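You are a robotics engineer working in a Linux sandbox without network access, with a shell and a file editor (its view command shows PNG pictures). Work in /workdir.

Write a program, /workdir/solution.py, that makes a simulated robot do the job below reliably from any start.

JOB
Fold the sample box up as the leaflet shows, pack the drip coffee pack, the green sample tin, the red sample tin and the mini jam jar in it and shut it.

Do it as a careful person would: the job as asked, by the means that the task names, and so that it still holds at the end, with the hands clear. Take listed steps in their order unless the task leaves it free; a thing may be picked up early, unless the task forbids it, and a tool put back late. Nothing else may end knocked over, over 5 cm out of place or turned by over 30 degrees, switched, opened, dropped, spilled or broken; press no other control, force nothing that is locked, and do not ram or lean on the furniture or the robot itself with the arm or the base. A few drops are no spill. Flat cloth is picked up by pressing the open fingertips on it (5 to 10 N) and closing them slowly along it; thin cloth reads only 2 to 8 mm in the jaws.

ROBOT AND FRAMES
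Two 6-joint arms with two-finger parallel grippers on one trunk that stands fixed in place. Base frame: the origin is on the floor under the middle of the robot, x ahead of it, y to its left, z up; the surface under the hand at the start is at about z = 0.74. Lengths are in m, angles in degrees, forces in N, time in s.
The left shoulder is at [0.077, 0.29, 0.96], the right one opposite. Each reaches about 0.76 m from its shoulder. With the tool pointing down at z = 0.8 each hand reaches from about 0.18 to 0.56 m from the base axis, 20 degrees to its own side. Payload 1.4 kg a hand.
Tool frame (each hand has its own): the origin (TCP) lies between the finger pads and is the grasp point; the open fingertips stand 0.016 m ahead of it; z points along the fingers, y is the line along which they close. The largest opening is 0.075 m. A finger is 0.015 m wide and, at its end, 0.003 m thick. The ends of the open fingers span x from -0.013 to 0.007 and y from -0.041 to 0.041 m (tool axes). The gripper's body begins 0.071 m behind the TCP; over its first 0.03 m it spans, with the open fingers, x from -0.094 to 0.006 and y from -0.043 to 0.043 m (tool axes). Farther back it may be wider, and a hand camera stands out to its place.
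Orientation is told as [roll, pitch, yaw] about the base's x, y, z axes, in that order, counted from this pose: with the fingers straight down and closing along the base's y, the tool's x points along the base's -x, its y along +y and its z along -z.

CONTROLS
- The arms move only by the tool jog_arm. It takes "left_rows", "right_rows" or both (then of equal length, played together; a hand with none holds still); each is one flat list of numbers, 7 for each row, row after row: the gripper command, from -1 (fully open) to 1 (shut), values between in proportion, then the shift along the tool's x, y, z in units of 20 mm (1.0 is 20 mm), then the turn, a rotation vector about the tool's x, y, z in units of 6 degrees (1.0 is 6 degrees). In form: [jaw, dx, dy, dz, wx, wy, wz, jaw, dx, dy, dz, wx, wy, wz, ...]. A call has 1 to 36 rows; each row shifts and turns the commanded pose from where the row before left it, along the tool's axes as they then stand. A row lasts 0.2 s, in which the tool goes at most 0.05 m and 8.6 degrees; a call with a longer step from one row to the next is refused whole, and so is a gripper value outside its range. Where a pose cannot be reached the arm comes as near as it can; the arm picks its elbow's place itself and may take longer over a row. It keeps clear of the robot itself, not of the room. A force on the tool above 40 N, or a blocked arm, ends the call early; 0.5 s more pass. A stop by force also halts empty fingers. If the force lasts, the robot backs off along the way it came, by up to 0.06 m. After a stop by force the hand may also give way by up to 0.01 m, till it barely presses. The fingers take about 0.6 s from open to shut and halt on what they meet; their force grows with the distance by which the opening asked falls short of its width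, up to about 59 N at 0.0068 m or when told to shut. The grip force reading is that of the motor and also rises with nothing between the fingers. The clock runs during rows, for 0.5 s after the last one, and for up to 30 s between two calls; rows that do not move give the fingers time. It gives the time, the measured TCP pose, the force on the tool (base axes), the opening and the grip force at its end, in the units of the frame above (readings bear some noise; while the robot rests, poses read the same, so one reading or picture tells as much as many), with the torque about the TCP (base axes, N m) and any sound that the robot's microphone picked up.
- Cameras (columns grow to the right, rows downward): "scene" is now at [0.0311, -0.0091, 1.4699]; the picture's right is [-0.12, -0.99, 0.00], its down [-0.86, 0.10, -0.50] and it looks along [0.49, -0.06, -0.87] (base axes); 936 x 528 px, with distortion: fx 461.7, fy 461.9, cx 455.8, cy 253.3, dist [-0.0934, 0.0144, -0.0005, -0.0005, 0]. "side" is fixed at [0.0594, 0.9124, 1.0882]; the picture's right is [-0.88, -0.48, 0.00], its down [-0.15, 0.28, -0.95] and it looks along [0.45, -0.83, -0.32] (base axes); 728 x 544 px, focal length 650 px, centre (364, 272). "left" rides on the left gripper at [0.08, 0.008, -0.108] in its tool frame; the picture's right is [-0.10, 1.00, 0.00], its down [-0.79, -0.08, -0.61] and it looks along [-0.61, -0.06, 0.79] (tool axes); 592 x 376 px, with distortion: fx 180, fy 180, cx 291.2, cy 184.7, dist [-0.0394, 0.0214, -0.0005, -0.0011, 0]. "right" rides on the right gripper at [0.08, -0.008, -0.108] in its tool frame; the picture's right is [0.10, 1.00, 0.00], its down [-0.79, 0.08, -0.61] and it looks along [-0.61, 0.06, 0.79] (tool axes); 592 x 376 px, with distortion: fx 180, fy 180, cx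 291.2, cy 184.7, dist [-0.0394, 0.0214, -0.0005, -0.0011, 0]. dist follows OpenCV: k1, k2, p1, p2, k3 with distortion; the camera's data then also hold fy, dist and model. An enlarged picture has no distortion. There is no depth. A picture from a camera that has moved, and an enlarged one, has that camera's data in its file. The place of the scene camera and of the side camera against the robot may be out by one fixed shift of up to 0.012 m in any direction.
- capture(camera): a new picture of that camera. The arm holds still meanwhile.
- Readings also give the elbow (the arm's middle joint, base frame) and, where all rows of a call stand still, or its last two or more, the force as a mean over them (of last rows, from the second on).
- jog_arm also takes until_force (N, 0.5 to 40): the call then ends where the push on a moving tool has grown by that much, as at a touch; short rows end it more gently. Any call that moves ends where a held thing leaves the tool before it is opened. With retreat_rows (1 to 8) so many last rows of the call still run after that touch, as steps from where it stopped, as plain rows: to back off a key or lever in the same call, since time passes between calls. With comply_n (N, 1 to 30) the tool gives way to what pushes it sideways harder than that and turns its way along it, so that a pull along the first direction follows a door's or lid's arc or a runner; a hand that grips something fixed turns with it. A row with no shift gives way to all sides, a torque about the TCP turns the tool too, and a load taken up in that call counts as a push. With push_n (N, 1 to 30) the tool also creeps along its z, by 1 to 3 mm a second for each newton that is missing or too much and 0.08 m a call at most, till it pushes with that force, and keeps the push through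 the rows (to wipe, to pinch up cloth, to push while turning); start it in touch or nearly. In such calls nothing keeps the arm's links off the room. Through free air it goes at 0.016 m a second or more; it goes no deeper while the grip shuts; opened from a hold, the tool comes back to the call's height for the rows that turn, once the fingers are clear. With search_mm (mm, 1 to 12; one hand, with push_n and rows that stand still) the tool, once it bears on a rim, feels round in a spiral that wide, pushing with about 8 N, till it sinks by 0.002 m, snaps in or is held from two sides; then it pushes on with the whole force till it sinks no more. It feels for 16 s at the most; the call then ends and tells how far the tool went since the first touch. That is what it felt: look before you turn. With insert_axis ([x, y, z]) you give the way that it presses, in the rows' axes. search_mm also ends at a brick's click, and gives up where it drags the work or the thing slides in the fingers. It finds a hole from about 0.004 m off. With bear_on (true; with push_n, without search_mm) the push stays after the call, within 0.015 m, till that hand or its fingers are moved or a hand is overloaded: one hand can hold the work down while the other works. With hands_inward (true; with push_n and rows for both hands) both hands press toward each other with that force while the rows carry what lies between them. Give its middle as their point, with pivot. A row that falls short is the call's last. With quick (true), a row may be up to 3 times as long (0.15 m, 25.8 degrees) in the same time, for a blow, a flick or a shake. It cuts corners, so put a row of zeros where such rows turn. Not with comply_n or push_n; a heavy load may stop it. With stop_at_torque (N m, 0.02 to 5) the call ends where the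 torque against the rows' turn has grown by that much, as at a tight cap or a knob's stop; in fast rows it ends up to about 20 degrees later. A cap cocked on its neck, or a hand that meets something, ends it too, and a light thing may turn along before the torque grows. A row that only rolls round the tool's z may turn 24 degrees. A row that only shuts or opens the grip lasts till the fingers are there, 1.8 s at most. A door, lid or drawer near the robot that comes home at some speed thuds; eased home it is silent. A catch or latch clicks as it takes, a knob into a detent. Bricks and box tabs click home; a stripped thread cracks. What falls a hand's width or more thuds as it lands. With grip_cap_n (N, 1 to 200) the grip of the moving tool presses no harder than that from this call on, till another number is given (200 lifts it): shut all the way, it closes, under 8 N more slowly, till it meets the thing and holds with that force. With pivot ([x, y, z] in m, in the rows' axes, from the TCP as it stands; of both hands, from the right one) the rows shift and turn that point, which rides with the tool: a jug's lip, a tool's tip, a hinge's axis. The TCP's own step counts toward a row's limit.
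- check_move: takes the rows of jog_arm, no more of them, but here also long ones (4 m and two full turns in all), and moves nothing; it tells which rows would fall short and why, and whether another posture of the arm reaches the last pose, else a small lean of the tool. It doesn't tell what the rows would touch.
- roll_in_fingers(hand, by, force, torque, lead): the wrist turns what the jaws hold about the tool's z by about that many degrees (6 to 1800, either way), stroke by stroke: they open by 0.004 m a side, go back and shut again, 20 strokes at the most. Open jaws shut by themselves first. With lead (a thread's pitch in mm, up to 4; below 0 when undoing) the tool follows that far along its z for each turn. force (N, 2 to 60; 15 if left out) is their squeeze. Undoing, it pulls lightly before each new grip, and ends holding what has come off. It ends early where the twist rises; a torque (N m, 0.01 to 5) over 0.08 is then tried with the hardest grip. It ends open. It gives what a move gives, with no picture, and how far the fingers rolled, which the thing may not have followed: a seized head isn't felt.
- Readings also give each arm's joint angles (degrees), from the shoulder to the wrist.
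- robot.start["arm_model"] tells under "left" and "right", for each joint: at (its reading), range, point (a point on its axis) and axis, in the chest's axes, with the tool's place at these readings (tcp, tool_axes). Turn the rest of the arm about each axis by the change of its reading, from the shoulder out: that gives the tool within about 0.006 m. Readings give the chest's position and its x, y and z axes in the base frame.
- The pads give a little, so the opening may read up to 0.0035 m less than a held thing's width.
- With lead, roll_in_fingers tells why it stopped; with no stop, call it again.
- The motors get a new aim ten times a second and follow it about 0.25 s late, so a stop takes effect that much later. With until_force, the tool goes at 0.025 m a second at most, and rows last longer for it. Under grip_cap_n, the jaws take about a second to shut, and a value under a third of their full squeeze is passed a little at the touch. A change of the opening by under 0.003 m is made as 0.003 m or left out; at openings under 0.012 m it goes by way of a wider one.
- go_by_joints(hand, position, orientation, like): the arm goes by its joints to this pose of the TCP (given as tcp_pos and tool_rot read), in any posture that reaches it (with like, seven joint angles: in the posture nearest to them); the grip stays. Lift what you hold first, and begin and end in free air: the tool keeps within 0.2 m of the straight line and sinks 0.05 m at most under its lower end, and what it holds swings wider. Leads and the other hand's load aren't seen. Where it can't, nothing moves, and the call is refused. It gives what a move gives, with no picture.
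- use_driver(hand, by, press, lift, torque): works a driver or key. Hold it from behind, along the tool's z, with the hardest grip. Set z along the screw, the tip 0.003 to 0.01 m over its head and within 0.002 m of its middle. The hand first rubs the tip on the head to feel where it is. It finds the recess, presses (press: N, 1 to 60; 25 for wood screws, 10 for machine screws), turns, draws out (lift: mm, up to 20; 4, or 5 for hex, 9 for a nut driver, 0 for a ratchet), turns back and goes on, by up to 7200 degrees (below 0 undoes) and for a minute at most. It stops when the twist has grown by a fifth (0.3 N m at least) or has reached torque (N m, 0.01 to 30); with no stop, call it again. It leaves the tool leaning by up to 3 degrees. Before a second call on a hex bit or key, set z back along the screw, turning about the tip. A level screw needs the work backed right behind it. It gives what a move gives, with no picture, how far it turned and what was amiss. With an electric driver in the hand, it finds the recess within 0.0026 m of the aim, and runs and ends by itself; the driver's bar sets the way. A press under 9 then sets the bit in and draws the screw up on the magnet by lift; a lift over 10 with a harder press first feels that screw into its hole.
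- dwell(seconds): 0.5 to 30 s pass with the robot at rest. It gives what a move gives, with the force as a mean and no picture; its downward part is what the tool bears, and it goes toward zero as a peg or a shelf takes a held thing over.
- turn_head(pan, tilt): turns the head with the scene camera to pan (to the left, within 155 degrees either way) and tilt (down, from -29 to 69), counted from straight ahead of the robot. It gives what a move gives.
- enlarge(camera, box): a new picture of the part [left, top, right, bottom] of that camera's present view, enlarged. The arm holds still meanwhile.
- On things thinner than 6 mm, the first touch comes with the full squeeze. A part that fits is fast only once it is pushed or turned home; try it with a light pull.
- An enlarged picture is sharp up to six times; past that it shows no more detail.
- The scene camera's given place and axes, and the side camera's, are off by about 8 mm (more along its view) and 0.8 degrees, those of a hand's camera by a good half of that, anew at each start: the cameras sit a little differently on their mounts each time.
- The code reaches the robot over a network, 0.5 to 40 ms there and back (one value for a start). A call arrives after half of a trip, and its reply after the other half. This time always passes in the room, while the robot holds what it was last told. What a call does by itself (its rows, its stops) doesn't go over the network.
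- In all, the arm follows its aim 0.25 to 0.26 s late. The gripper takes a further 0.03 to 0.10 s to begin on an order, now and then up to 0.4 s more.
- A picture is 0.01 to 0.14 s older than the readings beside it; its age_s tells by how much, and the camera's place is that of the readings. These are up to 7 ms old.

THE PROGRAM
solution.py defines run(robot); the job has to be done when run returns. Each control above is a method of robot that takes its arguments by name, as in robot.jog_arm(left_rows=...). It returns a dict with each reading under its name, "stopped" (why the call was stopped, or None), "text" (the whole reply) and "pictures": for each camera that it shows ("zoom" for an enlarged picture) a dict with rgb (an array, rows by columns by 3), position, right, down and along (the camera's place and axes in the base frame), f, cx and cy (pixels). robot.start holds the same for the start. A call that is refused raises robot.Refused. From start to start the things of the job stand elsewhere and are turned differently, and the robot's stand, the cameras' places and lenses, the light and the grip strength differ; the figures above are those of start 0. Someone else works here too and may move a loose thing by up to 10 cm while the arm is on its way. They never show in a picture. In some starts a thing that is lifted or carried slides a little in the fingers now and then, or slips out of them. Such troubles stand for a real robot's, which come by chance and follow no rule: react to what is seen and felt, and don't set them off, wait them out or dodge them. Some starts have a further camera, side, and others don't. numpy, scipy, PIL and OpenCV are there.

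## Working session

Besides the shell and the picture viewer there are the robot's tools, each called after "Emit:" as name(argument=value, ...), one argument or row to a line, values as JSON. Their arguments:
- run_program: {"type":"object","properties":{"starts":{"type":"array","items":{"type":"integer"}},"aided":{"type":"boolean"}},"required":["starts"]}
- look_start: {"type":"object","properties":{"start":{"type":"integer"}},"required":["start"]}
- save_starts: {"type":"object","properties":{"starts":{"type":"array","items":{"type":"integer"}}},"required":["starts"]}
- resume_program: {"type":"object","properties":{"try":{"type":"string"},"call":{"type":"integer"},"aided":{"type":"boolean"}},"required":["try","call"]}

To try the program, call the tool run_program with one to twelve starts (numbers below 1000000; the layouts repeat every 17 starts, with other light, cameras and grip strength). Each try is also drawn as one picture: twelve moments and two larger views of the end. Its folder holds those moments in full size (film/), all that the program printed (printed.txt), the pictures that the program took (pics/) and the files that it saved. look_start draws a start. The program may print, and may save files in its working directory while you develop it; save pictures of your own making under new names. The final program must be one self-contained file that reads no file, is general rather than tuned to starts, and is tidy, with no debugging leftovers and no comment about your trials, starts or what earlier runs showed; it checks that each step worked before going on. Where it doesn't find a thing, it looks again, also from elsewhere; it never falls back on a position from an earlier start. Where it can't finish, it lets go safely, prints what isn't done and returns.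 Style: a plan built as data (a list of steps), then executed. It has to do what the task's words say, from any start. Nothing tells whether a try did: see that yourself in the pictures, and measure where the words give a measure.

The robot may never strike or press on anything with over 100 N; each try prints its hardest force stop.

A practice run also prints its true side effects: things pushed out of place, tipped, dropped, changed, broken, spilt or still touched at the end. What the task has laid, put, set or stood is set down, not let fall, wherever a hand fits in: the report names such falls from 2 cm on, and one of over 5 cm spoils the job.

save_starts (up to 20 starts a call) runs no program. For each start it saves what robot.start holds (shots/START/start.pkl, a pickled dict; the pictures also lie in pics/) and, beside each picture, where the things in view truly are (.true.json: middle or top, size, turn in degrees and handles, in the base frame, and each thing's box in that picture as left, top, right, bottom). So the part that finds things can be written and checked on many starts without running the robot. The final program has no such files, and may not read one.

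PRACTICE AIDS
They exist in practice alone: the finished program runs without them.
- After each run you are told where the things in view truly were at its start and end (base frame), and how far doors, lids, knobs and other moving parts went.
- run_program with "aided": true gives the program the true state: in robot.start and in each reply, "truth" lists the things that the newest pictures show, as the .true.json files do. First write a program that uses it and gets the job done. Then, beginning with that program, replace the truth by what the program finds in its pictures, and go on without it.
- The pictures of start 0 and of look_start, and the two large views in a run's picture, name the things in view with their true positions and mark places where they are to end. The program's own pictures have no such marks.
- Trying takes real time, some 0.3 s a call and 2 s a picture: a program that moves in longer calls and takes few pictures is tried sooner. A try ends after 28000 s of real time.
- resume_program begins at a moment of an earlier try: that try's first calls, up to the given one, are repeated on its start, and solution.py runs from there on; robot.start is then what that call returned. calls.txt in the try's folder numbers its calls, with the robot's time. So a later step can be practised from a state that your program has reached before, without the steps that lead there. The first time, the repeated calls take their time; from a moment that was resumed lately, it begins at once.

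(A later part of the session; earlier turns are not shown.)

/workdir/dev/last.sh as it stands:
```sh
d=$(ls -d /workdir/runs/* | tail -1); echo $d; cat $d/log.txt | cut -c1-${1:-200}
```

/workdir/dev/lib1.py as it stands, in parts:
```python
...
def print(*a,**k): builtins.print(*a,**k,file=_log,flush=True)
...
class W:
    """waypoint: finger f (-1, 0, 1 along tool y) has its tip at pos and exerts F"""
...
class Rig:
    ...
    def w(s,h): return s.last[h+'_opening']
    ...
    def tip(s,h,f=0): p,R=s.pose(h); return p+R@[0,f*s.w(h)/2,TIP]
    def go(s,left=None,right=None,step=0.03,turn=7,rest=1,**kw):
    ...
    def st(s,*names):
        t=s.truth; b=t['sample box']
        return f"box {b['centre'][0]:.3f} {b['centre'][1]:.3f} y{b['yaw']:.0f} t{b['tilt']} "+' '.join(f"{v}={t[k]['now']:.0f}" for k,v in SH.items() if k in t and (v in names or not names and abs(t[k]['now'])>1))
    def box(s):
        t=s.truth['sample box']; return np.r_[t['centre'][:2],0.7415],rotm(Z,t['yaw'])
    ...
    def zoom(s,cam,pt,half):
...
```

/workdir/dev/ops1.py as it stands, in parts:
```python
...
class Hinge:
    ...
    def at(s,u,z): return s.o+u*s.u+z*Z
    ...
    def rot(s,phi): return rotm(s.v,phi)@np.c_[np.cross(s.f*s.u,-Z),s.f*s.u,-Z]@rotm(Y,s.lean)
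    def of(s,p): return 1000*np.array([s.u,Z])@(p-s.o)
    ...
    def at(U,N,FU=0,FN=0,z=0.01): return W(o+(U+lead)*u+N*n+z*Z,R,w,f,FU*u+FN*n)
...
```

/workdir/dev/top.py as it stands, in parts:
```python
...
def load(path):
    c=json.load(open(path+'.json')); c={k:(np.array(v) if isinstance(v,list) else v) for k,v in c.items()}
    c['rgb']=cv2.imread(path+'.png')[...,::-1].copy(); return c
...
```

```bash
cd /workdir; python - <<'E'
import pickle,numpy as np
np.set_printoptions(precision=1,suppress=True,linewidth=200)
for run in ('039','041'):
    print(run)
    for c,r in pickle.load(open(f'runs/{run}_start12/rec.pkl','rb')):
        t=c[4]; f=np.array(r['right_wrist_force'])
        if r['time_s']>(281 if run=='039' else 269): print(f"{r['time_s']:.0f}",'card gets u,z,x',np.array([f[1],-f[2],-f[0]]),np.array(r['right_ft_torque'])*10,'ff',np.array([-c[1]['right'][1],c[1]['right'][2]]),[round(t[k]['now']) for k in ('front wall','wall top','inner wall')])
E
```

```text
039
281 card gets u,z,x [-0.7 -0.5  1.6] [ 0.4  0.3 -0.1] ff [-0.  0.] [0, 5, 20]
282 card gets u,z,x [-2.1 -2.1  0.5] [-0.5  0.2  0. ] ff [-0.  0.] [0, 6, 21]
283 card gets u,z,x [-0.8  0.4 -0.7] [-0.6  0.2 -0.4] ff [-1.3  1.5] [6, 10, 28]
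284 card gets u,z,x [-2.7  2.4  0.9] [ 0.1 -0.5  0.6] ff [-2.6  1.8] [12, 13, 32]
285 card gets u,z,x [-5.7  0.5  3.6] [-0.3 -0.6  0.4] ff [-4.1  1.1] [18, 17, 40]
286 card gets u,z,x [-2.7 -0.1 -0.5] [-0.5  0.  -0.1] ff [-4.2  0.1] [31, 17, 41]
288 card gets u,z,x [-2.9 -0.7  2. ] [ 0.5  0.  -0.3] ff [-4.1 -0.9] [48, 16, 39]
288 card gets u,z,x [-2.2 -2.3  2.6] [ 0.5 -0.1  0.2] ff [-3.7 -1.9] [62, 16, 37]
289 card gets u,z,x [-2.8 -2.4  2.1] [ 0.5 -0.1  0.5] ff [-3.2 -2.7] [76, 15, 35]
290 card gets u,z,x [-3.3 -3.9  2.6] [ 1.2 -0.7  0.6] ff [-3.7 -4.2] [90, 17, 38]
291 card gets u,z,x [-4.7 -6.3  3.7] [2.9 0.6 0.6] ff [-3.3 -6.8] [91, 24, 50]
292 card gets u,z,x [-10.9 -11.3   5.1] [3.8 1.2 0.7] ff [-2.2 -7.5] [91, 25, 54]
293 card gets u,z,x [ -9.9 -14.    4.5] [2.1 1.2 0.9] ff [-2.2 -7.5] [92, 25, 57]
294 card gets u,z,x [ -8.5 -14.2   4.1] [2.4 1.5 1.2] ff [-2.2 -7.5] [92, 25, 59]
294 card gets u,z,x [ -8.5 -14.2   4.1] [2.4 1.5 1.2] ff [-2.2 -7.5] [92, 25, 59]
294 card gets u,z,x [ -8.5 -14.2   4.1] [2.4 1.5 1.2] ff [-2.2 -7.5] [92, 25, 59]
294 card gets u,z,x [-11.9 -14.5   6. ] [2.7 1.1 0.7] ff [-4. -7.] [92, 32, 63]
295 card gets u,z,x [ -3.9 -14.1   0.5] [0.9 1.2 0.5] ff [-4. -7.] [92, 32, 65]
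296 card gets u,z,x [ -4.  -13.2   0.2] [0.9 1.4 0.2] ff [-4. -7.] [92, 32, 67]
297 card gets u,z,x [ -7.5 -16.7   4.3] [3.1 1.6 1. ] ff [-3.5 -8. ] [92, 28, 79]
298 card gets u,z,x [ -2.3 -19.8   0.8] [2.7 2.  0.6] ff [-3.5 -8. ] [91, 28, 81]
298 card gets u,z,x [ 0.4 -6.6 -0.8] [0.5 0.4 0.4] ff [-3.5 -8. ] [90, 37, 113]
299 card gets u,z,x [ 0.7 -1.1 -0.4] [0.  0.3 0. ] ff [-0.  0.] [88, 28, 113]
299 card gets u,z,x [ 0.7 -1.1 -0.4] [0.  0.3 0. ] ff [-0.  0.] [88, 28, 112]
301 card gets u,z,x [-6.5 -1.2  4.3] [5.1 0.8 0. ] ff [-0.  0.] [90, 43, 124]
301 card gets u,z,x [-6.5 -1.2  4.3] [5.1 0.8 0. ] ff [-0.  0.] [90, 43, 124]
041
269 card gets u,z,x [-0.4 -1.6  0.8] [0.  0.2 0.1] ff [-0.  0.] [0, 4, 6]
270 card gets u,z,x [-3.1 -0.2  2. ] [ 0.4 -0.2  0.4] ff [-0.  0.] [0, 4, 6]
271 card gets u,z,x [-1.4  2.7  1.5] [-0.2 -0.8 -0.4] ff [-0.5  1.4] [3, 7, 9]
272 card gets u,z,x [-3.3  0.9 -0.5] [-0.4 -0.5  0.1] ff [-1.6  2.2] [10, 15, 18]
273 card gets u,z,x [-3.1  1.   0.1] [-0.6  0.1  0.2] ff [-2.8  2.1] [20, 17, 20]
274 card gets u,z,x [-2.6  1.1 -0.7] [-0.5 -0.1 -0.2] ff [-3.3  1.3] [34, 17, 19]
276 card gets u,z,x [-2.2 -1.1  0.5] [ 0.  -0.1  0.3] ff [-3.5  0.1] [53, 14, 16]
276 card gets u,z,x [-1.2 -1.1  1.6] [ 0.2  0.4 -0.4] ff [-3.5  0.1] [54, 13, 15]
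277 card gets u,z,x [-4.4 -1.   1.4] [0.5 0.1 0.2] ff [-3.5 -1.2] [59, 12, 13]
278 card gets u,z,x [-2.3  0.7  1.4] [-0.1 -0.4  0.1] ff [-3.5 -1.2] [66, 11, 13]
279 card gets u,z,x [-0.9  1.3  1.3] [ 0.  -0.3  0.1] ff [-3.5 -1.2] [68, 11, 13]
279 card gets u,z,x [-2.6 -2.2  2.7] [0.4 0.6 0.4] ff [-3.3 -2.1] [79, 11, 13]
280 card gets u,z,x [-3.5 -2.9 -0.1] [1.1 0.3 0.5] ff [-3.8 -5.1] [90, 10, 10]
281 card gets u,z,x [-6.3  0.6  0.9] [ 0.7 -0.4  1. ] ff [-3.8 -5.1] [91, 10, 10]
282 card gets u,z,x [-4.4  1.5 -0.5] [ 0.6 -0.1  0.5] ff [-3.8 -5.1] [91, 14, 14]
283 card gets u,z,x [-7.3 -2.7  0.7] [1.5 0.6 0.4] ff [-2.4 -7.5] [91, 18, 17]
284 card gets u,z,x [-7.5 -3.   1.2] [1.9 0.1 0.1] ff [-2.4 -7.5] [91, 19, 18]
285 card gets u,z,x [-8.5 -6.6 -0.2] [2.5 0.4 0.3] ff [-0.4 -8.7] [91, 19, 18]
285 card gets u,z,x [-11.5  -9.7   1.4] [2.7 0.1 0.9] ff [-0.4 -8.7] [91, 19, 18]
286 card gets u,z,x [-15.5 -12.3   2.2] [3.5 0.3 1. ] ff [-0.4 -8.7] [91, 20, 17]
286 card gets u,z,x [-15.5 -12.3   2.2] [3.5 0.3 1. ] ff [-0.4 -8.7] [91, 20, 17]
286 card gets u,z,x [-15.5 -12.3   2.2] [3.5 0.3 1. ] ff [-0.4 -8.7] [91, 20, 17]
287 card gets u,z,x [-1.8 -7.2 -1.5] [1.8 0.8 0. ] ff [ -1. -10.] [86, 8, 9]
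288 card gets u,z,x [-4.3 -8.5  1.5] [ 1.2  0.7 -0.4] ff [ -1. -10.] [88, 8, 9]
289 card gets u,z,x [-6.1 -9.9  2.7] [ 2.  -0.2 -0.5] ff [ -1. -10.] [90, 8, 9]
290 card gets u,z,x [ -8.4 -12.    3.6] [2.1 0.6 0.2] ff [-2. -9.] [91, 9, 9]
290 card gets u,z,x [ -7.1 -16.9   2.7] [0.8 0.9 0.2] ff [-2. -9.] [91, 9, 9]
291 card gets u,z,x [-10.7 -20.3   6. ] [2.5 1.  0.6] ff [-2. -9.] [91, 12, 9]
292 card gets u,z,x [-12.3 -22.    6.6] [2.7 1.4 0.9] ff [-2.  -7.5] [91, 15, 9]
293 card gets u,z,x [-10.1 -26.4   6.2] [2.1 1.9 1.1] ff [-2.  -7.5] [91, 15, 9]
294 card gets u,z,x [-10.6 -29.3   7.8] [2.3 2.7 0.9] ff [-2.  -7.5] [92, 16, 9]
295 card gets u,z,x [-3.6 -1.4  1.1] [-0.1 -0.1  0.2] ff [-0.  0.] [87, 9, 10]
295 card gets u,z,x [-3.6 -1.4  1.1] [-0.1 -0.1  0.2] ff [-0.  0.] [87, 9, 10]
296 card gets u,z,x [-1.7 -1.4 -0. ] [0.2 0.4 0.3] ff [-0.  0.] [82, 10, 11]
296 card gets u,z,x [-1.7 -1.4 -0. ] [0.2 0.4 0.3] ff [-0.  0.] [82, 10, 11]
```

```bash
cd /workdir; cat > /tmp/body.py <<'E'
def run(robot):
    b=Rig(robot,'/workdir/runs/021_start12/cal.pkl'); h='right'; H=Hinge(b,'F',0.01)
    def rep(t): print(t,H.of(b.tip(h,-1)),round(b.w(h)*1000,1),b.last[h+'_grasp_force'],b.last[h+'_wrist_force'],b.st('F','T','I','L','R','LFe','RFe'),[l for l in b.last['text'].split('\n') if 'click' in l or 'sound' in l])
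    rep('start')
    for cap in (12,18,30):
        b.go(right=[W(H.at(-0.006,0.015),H.rot(0),0.02,n=3),W(H.at(-0.009,0.032),H.rot(0),0.02,F=8*Z,n=3)],grip_cap_n=cap); rep('up')
        b.go(right=[W(H.at(-0.004,0.032),H.rot(0),0.0,n=6)]); rep(f'pinch {cap}')
        for N in (10,18,25,31):
            ok=b.go(right=[W(H.at(-0.004,0.025),H.rot(0),0,F=-N*Z,n=2)],step=0.015); rep(f'down {N}')
            if not ok or b.tip(h)[2]<0.75: break
    b.zoom('side',b.box()[0]-0.05*Y,0.12)
    b.go(right=[W(H.at(-0.004,0.015),H.rot(0),0.035,n=4),W(H.at(-0.004,0.08),H.rot(0),0.035)]); rep('off'); b.cap('right')
E
cat dev/lib1.py dev/ops1.py /tmp/body.py > solution.py; tail -9 runs/040_start12/calls.txt
```

```text
181 302.1 s jog_arm
182 303.7 s jog_arm
183 305.2 s jog_arm
184 306.9 s jog_arm
185 308.4 s jog_arm
186 308.5 s capture
187 308.5 s enlarge
188 310.6 s jog_arm
189 310.7 s capture
```

Emit:
resume_program(
  try="040_start12",
  call=183,
  aided=true,
)

```text
start 12: the program ran to its end; ended at 336 s after 20 calls; force stops 0; side effects: sb box inner is still touched; sb box left side is still touched; picture: runs/042_start12/film.png
truly, at the start (base frame, m): sample box middle [0.353, 0.104, 0.741], turned 1.0 degrees; drip coffee pack middle [0.291, -0.306, 0.754], turned -16.0 degrees; sample box inside top [0.353, 0.105, 0.743], turned 1.0 degrees; sample tin middle [0.35, -0.15, 0.754], turned 6.0 degrees; sample tin middle [0.428, -0.322, 0.754], turned -27.0 degrees; mini jam jar middle [0.236, -0.138, 0.757], turned -81.0 degrees; sample box left front ear middle [0.244, -0.004, 0.741], turned to -0.0 degrees (shut 90.0, open 0.0); sample box left side middle [0.242, 0.101, 0.741], turned to 0.0 degrees (shut 90.0, open 0.0); sample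 box front wall middle [0.356, -0.001, 0.741], turned to -0.0 degrees (shut 90.0, open 0.0); sample box wall top middle [0.356, -0.029, 0.741], turned to -0.0 degrees (shut 90.0, open 0.0); sample box inner wall middle [0.357, -0.057, 0.741], turned to -0.0 degrees (shut 90.0, open 0.0); sample box left back ear middle [0.24, 0.205, 0.741], turned to 0.0 degrees (shut 90.0, open 0.0); sample box back wall middle [0.351, 0.208, 0.741], turned to -0.0 degrees (shut 90.0, open 0.0); sample box right front ear middle [0.467, 0.001, 0.741], turned to -0.0 degrees (shut 90.0, open 0.0); sample box right side middle [0.465, 0.106, 0.741], turned to 0.0 degrees (shut 90.0, open 0.0); sample box right back ear middle [0.463, 0.21, 0.741], turned to 0.0 degrees (shut 90.0, open 0.0)
truly, at the end (base frame, m): sample box middle [0.401, 0.178, 0.742], turned 1.0 degrees; drip coffee pack middle [0.291, -0.306, 0.754], turned -16.0 degrees; sample box inside top [0.4, 0.18, 0.743], turned 1.0 degrees; sample tin middle [0.35, -0.15, 0.754], turned 6.0 degrees; sample tin middle [0.428, -0.322, 0.754], turned -27.0 degrees; mini jam jar middle [0.236, -0.138, 0.757], turned -81.0 degrees; sample box inner wall middle [0.401, 0.102, 0.796], turned to 77.0 degrees (shut 90.0, open 0.0); sample box left side middle [0.315, 0.177, 0.767], turned to 91.3 degrees (shut 90.0, open 0.0); sample box wall top middle [0.402, 0.077, 0.79], turned to 33.1 degrees (shut 90.0, open 0.0); sample box left back ear middle [0.342, 0.255, 0.767], turned to 86.6 degrees (shut 90.0, open 0.0); sample box front wall middle [0.401, 0.088, 0.764], turned to 63.0 degrees (shut 90.0, open 0.0); sample box left front ear middle [0.345, 0.101, 0.767], turned to 88.7 degrees (shut 90.0, open 0.0); sample box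 back wall middle [0.4, 0.282, 0.742], turned to -0.0 degrees (shut 90.0, open 0.0); sample box right side middle [0.49, 0.179, 0.766], turned to 83.4 degrees (shut 90.0, open 0.0); sample box right back ear middle [0.462, 0.256, 0.77], turned to 86.3 degrees (shut 90.0, open 0.0); sample box left lid wing middle [0.297, 0.384, 0.743], turned to 1.4 degrees (shut 90.0, open 0.0)
truly, parts that move: sample box left front ear turns from 90 (shut) to 0 (open) degrees: -0 at the start, -0 to 90.1 on the way, 88.7 at the end; sample box left side turns from 90 (shut) to 0 (open) degrees: 0 at the start, 0 to 91.9 on the way, 91.3 at the end; sample box front wall turns from 90 (shut) to 0 (open) degrees: -0 at the start, -0 to 90.6 on the way, 63 at the end; sample box wall top turns from 90 (shut) to 0 (open) degrees: -0 at the start, -0 to 59.8 on the way, 33.1 at the end; sample box inner wall turns from 90 (shut) to 0 (open) degrees: -0 at the start, -0 to 124.4 on the way, 77 at the end; sample box left back ear turns from 90 (shut) to 0 (open) degrees: 0 at the start, 0 to 86.6 on the way, 86.6 at the end; sample box back wall turns from 90 (shut) to 0 (open) degrees: -0 at the start, -0.8 to 1.8 on the way, -0 at the end; sample box right front ear turns from 90 (shut) to 0 (open) degrees: -0 at the start, -0 to -0 on the way, -0 at the end
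```

```bash
cd /workdir; sh dev/last.sh 190 | head -70
```

```text
/workdir/runs/042_start12
resumed /workdir/runs/040_start12/rec.pkl (0.0, 3)
start [0.7 5.9] 12.4 4.9 [2.7, 3.5, 5.3] box 0.400 0.176 y1 t0 L=92 R=88 LFe=90 RFe=90 F=90 T=53 I=122 []
up [ 0.7 44.1] 18.4 2.8 [-1.3, -2.8, -3.9] box 0.403 0.176 y2 t3 L=92 R=87 LFe=90 RFe=90 F=89 T=38 I=116 []
pinch 12 [-0.6 37.5] 11.0 11.0 [5.3, 6.5, 4.6] box 0.402 0.177 y1 t0 L=91 R=88 LFe=90 RFe=90 F=90 T=45 I=124 []
down 10 [-2.  34.1] 8.6 22.9 [-0.7, -2.0, 11.7] box 0.402 0.177 y1 t0 L=91 R=88 LFe=90 RFe=90 F=91 T=54 I=123 []
down 18 [-2.9 32.9] 8.4 21.0 [0.2, 1.3, 21.1] box 0.402 0.177 y1 t0 L=91 R=88 LFe=90 RFe=90 F=90 T=57 I=121 []
down 25 [-2.2 31.4] 8.4 21.6 [0.6, 2.2, 26.1] box 0.402 0.177 y1 t0 L=91 R=88 LFe=90 RFe=90 F=90 T=59 I=120 []
   !! stopped in row 3 (right hand): the arm was blocked; the commanded pose is now the measured one
down 31 [-1.3 33.6] 8.4 21.8 [-2.2, -2.0, 2.8] box 0.402 0.177 y1 t0 L=91 R=88 LFe=90 RFe=90 F=90 T=60 I=120 []
up [-1.2 43.2] 19.2 3.0 [-1.3, -1.9, -2.7] box 0.404 0.177 y2 t2 L=92 R=86 LFe=90 RFe=90 F=89 T=42 I=110 []
pinch 18 [-3.7 36.2] 8.8 25.7 [2.2, 1.8, 4.0] box 0.403 0.179 y1 t0 L=91 R=87 LFe=90 RFe=90 F=91 T=52 I=123 []
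down 10 [-5.  34.6] 8.4 23.6 [1.1, 0.6, 13.9] box 0.403 0.179 y1 t0 L=91 R=88 LFe=90 RFe=90 F=90 T=56 I=122 []
down 18 [-5.3 32.9] 8.4 23.0 [-0.4, -1.3, 21.6] box 0.403 0.179 y1 t0 L=91 R=88 LFe=90 RFe=90 F=90 T=58 I=121 []
   !! stopped in row 4 (right hand): the arm was blocked; the commanded pose is now the measured one
down 25 [-4.2 35.4] 8.4 22.6 [-1.7, -3.1, 3.2] box 0.403 0.179 y1 t0 L=91 R=88 LFe=90 RFe=90 F=90 T=59 I=120 []
up [-2.2 42.8] 19.2 2.8 [0.3, 0.3, -1.5] box 0.405 0.178 y2 t2 L=92 R=87 LFe=90 RFe=90 F=89 T=44 I=109 []
pinch 30 [-5.1 36.2] 8.6 29.0 [2.4, 2.5, 2.7] box 0.401 0.180 y1 t0 L=92 R=87 LFe=90 RFe=90 F=91 T=53 I=123 []
down 10 [-6.9 34.5] 8.4 28.9 [4.3, 3.5, 16.2] box 0.401 0.181 y1 t0 L=92 R=88 LFe=90 RFe=90 F=91 T=56 I=122 []
down 18 [-7.  34.2] 8.4 27.7 [-1.8, -1.7, 22.2] box 0.401 0.180 y1 t0 L=92 R=88 LFe=90 RFe=90 F=90 T=57 I=121 []
   !! stopped in row 4 (right hand): the arm was blocked; the commanded pose is now the measured one
down 25 [-5.  35.4] 8.4 27.9 [-1.1, -0.6, 3.1] box 0.401 0.180 y1 t0 L=92 R=88 LFe=90 RFe=90 F=90 T=58 I=121 []
off [16.2 64.1] 35.4 0.0 [-2.5, -0.6, -1.3] box 0.401 0.178 y1 t0 L=91 R=83 LFe=89 RFe=90 F=63 T=33 I=77 []
```

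```bash
cd /workdir; ls; cat dev/lib1.py
```

```text
dev
log.txt
m.png
m0.png
m1.png
m2.png
pics
runs
shots
solution.py
start0
import numpy as np, pickle, glob, builtins
from scipy.spatial.transform import Rotation as Rot
np.set_printoptions(precision=1,suppress=True,linewidth=200)
_log=open('log.txt','w')
def print(*a,**k): builtins.print(*a,**k,file=_log,flush=True)
X,Y,Z=np.eye(3); HANDS=('left','right'); TIP=0.016; OPEN=0.075
def rotm(ax,deg): return Rot.from_rotvec(np.radians(deg)*np.array(ax,float)/np.linalg.norm(ax)).as_matrix()
def rpy(r,p,y): return Rot.from_euler('xyz',[r,p,y],degrees=True).as_matrix()@np.diag([-1.,1,-1])
def torpy(R): return Rot.from_matrix(R@np.diag([-1.,1,-1])).as_euler('xyz',degrees=True)
def cs(d): return np.cos(np.radians(d)),np.sin(np.radians(d))
def tr(r): return {t['name'].replace('sample box ',''):t for t in r.get('truth',[])}
SH={'left side':'L','right side':'R','left front ear':'LFe','right front ear':'RFe','left back ear':'LBe','right back ear':'RBe','front wall':'F','wall top':'T','inner wall':'I','back wall':'B','lid':'Lid','lid flap':'Fl','left lid wing':'LW','right lid wing':'RW'}
KQ=np.array([80,80,80,10,10,10.]); FLEX=np.array([.03,.03,.03,.55,.55,.55])
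class Arm:
    def __init__(s,start,h):
        m=start['arm_model'][h]; k=[0,1,3,4,5,6]
        s.at=np.array(m['at'])[k]; s.lim=np.array(m['range'])[k]
        s.pt=np.array(m['point'])[k]+start['chest position']; s.ax=np.array(m['axis'])[k]; s.ax/=np.linalg.norm(s.ax,axis=1)[:,None]
        s.p0=np.array(m['tcp'])+start['chest position']; s.R0=Rot.from_matrix(np.array(m['tool_axes']).T).as_matrix()
        s.dq=np.zeros(6); s.shift=np.zeros(3)
    def fk(s,q):
        R=np.eye(3); t=np.zeros(3); P=[];A=[]
        Q=Rot.from_rotvec(np.radians(q-s.at)[:,None]*s.ax).as_matrix()
        for i in range(6):
            P.append(R@s.pt[i]+t); A.append(R@s.ax[i])
            t=t+R@(s.pt[i]-Q[i]@s.pt[i]); R=R@Q[i]
        return R@s.p0+t,R@s.R0,np.array(P),np.array(A)
    def ik(s,p,R,q=None,it=60):
        q=np.array(s.at if q is None else q,float)
        for _ in range(it):
            p1,R1,P,A=s.fk(q)
            e=np.r_[p-p1,0.2*Rot.from_matrix(R@R1.T).as_rotvec()]
            if np.linalg.norm(e)<5e-5: break
            J=np.r_[np.cross(A,p1-P).T,0.2*A.T]
            dq=np.degrees(np.linalg.solve(J.T@J+2e-5*np.eye(6),J.T@e))
            q=np.clip(q+dq*min(1,25/np.abs(dq).max()),s.lim[:,0],s.lim[:,1])
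        return q,np.linalg.norm(e)
    def weight(s,p,R,P,A):
        pts=np.array([(P[1]+P[2])/2,(P[2]+P[3])/2,P[4],P[5],p+R@[-0.03,0,-0.09]]); m=np.array([1.47,.98,.47,.4,.75])
        return np.array([-9.81*np.cross(A[j],pts[max(j-1,0):]-P[j])[:,2]@m[max(j-1,0):] for j in range(6)])
    def command(s,p,R,F,pt,q,T=np.zeros(3)):
        q,e=s.ik(p-s.shift,R,q); p1,R1,P,A=s.fk(q)
        tau=np.cross(A,pt-s.shift-P)@F+A@T; s.qm=q-s.dq-FLEX*(s.weight(p1,R1,P,A)-tau)
        return s.qm+np.degrees(tau/KQ),q,e
    def true(s,q,F):
        p,R,P,A=s.fk(q)
        p,R,_,_=s.fk(q+s.dq+FLEX*(s.weight(p,R,P,A)-np.cross(A,p+R@[0,0,TIP]-P)@F))
        return p+s.shift,R
class W:
    """waypoint: finger f (-1, 0, 1 along tool y) has its tip at pos and exerts F"""
    def __init__(s,pos,R,w=OPEN,f=0,F=(0,0,0),n=1,jaw=None,fp=None,T=(0,0,0)):
        s.T=np.array(T,float); s.f=f
        s.tip=np.array(pos,float); s.R=R; s.p=s.tip-R@[0,f*w/2,TIP]; s.F=np.array(F,float); s.n=n
        s.jaw=1-2*w/OPEN if jaw is None else jaw; s.fp=s.tip if fp is None else fp
class Rig:
    def __init__(s,robot,cal=None):
        s.r=robot; s.last=robot.start; s.rec=[]; s.truth={}
        s.cmd={h:s.read(h) for h in HANDS}; s.F={h:np.zeros(3) for h in HANDS}; s.trim={h:np.zeros(6) for h in HANDS}
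        s.jaw={h:1-2*min(s.last[h+'_opening'],OPEN)/OPEN for h in HANDS}; s.start=robot.start; s.way={}; s.lost={h:True for h in HANDS}
        if s.last['time_s']>0:
            for f in sorted(glob.glob('/workdir/runs/*/rec.pkl'))[::-1]:
                rec=pickle.load(open(f,'rb'))
                m=[(abs(r.get('time_s',-9)-s.last['time_s']),i) for i,(c,r) in enumerate(rec) if abs(r.get('time_s',-9)-s.last['time_s'])<1.0 and all(np.allclose(r[h+'_tcp_pos'],s.last[h+'_tcp_pos'],atol=5e-3) for h in HANDS)]
                if m: s.cmd,s.F,s.trim,s.jaw,s.truth,s.start=rec[min(m)[1]][0]; print('resumed',f,min(m)); break
            else: print('no record')
        s.start={k:s.start[k] for k in ('arm_model','chest position')}
        s.arm={h:Arm(s.start,h) for h in HANDS}; s.note(s.last)
        if cal:
            for h,x in pickle.load(open(cal,'rb')).items(): s.arm[h].dq=x[:6]; s.arm[h].shift=x[15:18]/1000
    def note(s,r):
        s.last={**s.last,**r}; s.truth={**s.truth,**tr(r)}
        s.rec.append(((dict(s.cmd),dict(s.F),dict(s.trim),dict(s.jaw),s.truth,s.start),{k:v for k,v in s.last.items() if k not in('pictures','truth','text','arm_model')})); pickle.dump(s.rec,open('rec.pkl','wb')); return r
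    def read(s,h): return np.array(s.last[h+'_tcp_pos']),rpy(*s.last[h+'_tool_rot'])
    def q(s,h): return np.array(s.last[h+'_joint angles'])[[0,1,3,4,5,6]]
    def w(s,h): return s.last[h+'_opening']
    def pose(s,h): return s.arm[h].true(s.q(h),s.F[h])
    def tip(s,h,f=0): p,R=s.pose(h); return p+R@[0,f*s.w(h)/2,TIP]
    def go(s,left=None,right=None,step=0.03,turn=7,rest=1,**kw):
        ways={h:w for h,w in (('left',left),('right',right)) if w}; rows={h:[] for h in ways}; q={h:s.q(h) for h in ways}
        for i in range(max(map(len,ways.values()))):
            seg={}
            for h,ws in ways.items():
                w=ws[min(i,len(ws)-1)]; qc,q[h],e=s.arm[h].command(w.p,w.R,w.F,w.fp,q[h],w.T)
                if e>0.003: raise RuntimeError(f'ik {h} {i} {e:.3f} {q[h]}')
                p1,R1=s.arm[h].fk(qc+s.trim[h])[:2]; p,R=s.cmd[h]; rv=Rot.from_matrix(R.T@R1).as_rotvec()
                seg[h]=(p1-p,rv,R,w.jaw,max(w.n,int(np.ceil(max(np.linalg.norm(p1-p)/step,np.degrees(np.linalg.norm(rv))/turn)))))
                s.cmd[h]=(p1,R1); s.F[h]=w.F; s.jaw[h]=w.jaw; s.way[h]=w
            n=max(v[4] for v in seg.values())
            for h,(d,rv,R,jaw,_) in seg.items():
                for k in range(n):
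                    rows[h].append([float(np.clip(jaw,-1,1)),*(R.T@d/n/0.02),*(np.degrees(rv/n)/6)]); R=R@Rot.from_rotvec(rv/n).as_matrix()
        for h in rows: rows[h]+=[[rows[h][-1][0],0,0,0,0,0,0]]*rest
        return s.play(rows,**kw)
    def play(s,rows,**kw):
        for i in range(0,max(map(len,rows.values())),36):
            r=s.last=s.r.jog_arm(**{h+'_rows':[float(x) for r in v[i:i+36] for x in r] for h,v in rows.items()},**kw)
            odd={k:v for k,v in r.items() if ('reach' in k or 'sound' in k or 'heard' in k or k=='stopped') and v}
            if odd: print('   !!',' '.join(map(str,odd.values()))[:100])
            if r['stopped'] or any('reach' in k for k in odd):
                for h in rows: s.cmd[h]=s.read(h); s.F[h]=np.zeros(3); s.lost[h]=True
                s.note(r); return False
        s.note(r); return True
    def jump(s,h,w):
        qc,q,e=s.arm[h].command(w.p,w.R,w.F,w.fp,s.q(h))
        if e>0.003: raise RuntimeError(f'ik {h} {e:.3f} {q}')
        p,R=s.arm[h].fk(qc)[:2]; r=s.r.go_by_joints(hand=h,position=p.tolist(),orientation=torpy(R).tolist(),like=np.insert(qc,2,0).tolist())
        s.cmd[h]=(p,R); s.F[h]=w.F; s.way[h]=w; s.lost[h]=False; s.trim[h]=np.zeros(6); s.note(r)
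        if r['stopped']: print('   !!',r['stopped'][:100])
        print('jump',h,(s.read(h)[0]-p)*1000,s.q(h)-qc)
    def grip(s,h,w,n=5,**kw):
        s.jaw[h]=1-2*w/OPEN; return s.play({h:[[s.jaw[h],0,0,0,0,0,0]]*n},**kw)
    def settle(s,h,tol=0.002):
        w=s.way[h]; A=s.arm[h]
        for _ in range(3):
            p,R=s.pose(h)
            if np.linalg.norm(p-w.p)<tol: break
            s.trim[h]=s.trim[h]+0.7*(A.command(w.p,w.R,w.F,w.fp,s.q(h))[0]-s.q(h)); w.n=1; s.go(**{h:[w]})
    def track(s,h,ws,gain=0.85,rep=None,off=np.zeros(3),tol=0.005,**kw):
        for w in ws:
            n=getattr(w,'free',np.zeros(3))
            for k in range(3):
                off=off-n*(n@off); p=w.p; w.p=p+off; w.off=off
                ok=s.go(**{h:[w]},rest=0,step=0.02,**kw); w.p=p
                if rep: rep(w)
                if not ok: return off
                e=w.tip-s.tip(h,w.f); e-=n*(n@e); off=off+gain*e; off=off*min(1,0.06/np.linalg.norm(off))
                if np.linalg.norm(e)<tol: break
        return off
    def st(s,*names):
        t=s.truth; b=t['sample box']
        return f"box {b['centre'][0]:.3f} {b['centre'][1]:.3f} y{b['yaw']:.0f} t{b['tilt']} "+' '.join(f"{v}={t[k]['now']:.0f}" for k,v in SH.items() if k in t and (v in names or not names and abs(t[k]['now'])>1))
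    def box(s):
        t=s.truth['sample box']; return np.r_[t['centre'][:2],0.7415],rotm(Z,t['yaw'])
    def ang(s,k): return s.truth[{v:k for k,v in SH.items()}[k]]['now']
    def cap(s,cam): return s.note(s.r.capture(camera=cam))['pictures'][cam]
    def zoom(s,cam,pt,half):
        if not hasattr(s,'cams'): s.cams={}
        if cam not in s.cams: s.cams[cam]=s.cap(cam)
        c=s.cams[cam]; d=np.array(pt)-c['position']; z=d@c['along']
        u=c['cx']+c['f']*(d@c['right'])/z; v=c['cy']+c['f']*(d@c['down'])/z
        H,W_=c['rgb'].shape[:2]; hw=c['f']*half/z; hh=hw*H/W_
        u=np.clip(u,hw,W_-hw); v=np.clip(v,hh,H-hh)
        return s.note(s.r.enlarge(camera=cam,box=[int(u-hw),int(v-hh),int(u+hw),int(v+hh)]))
```

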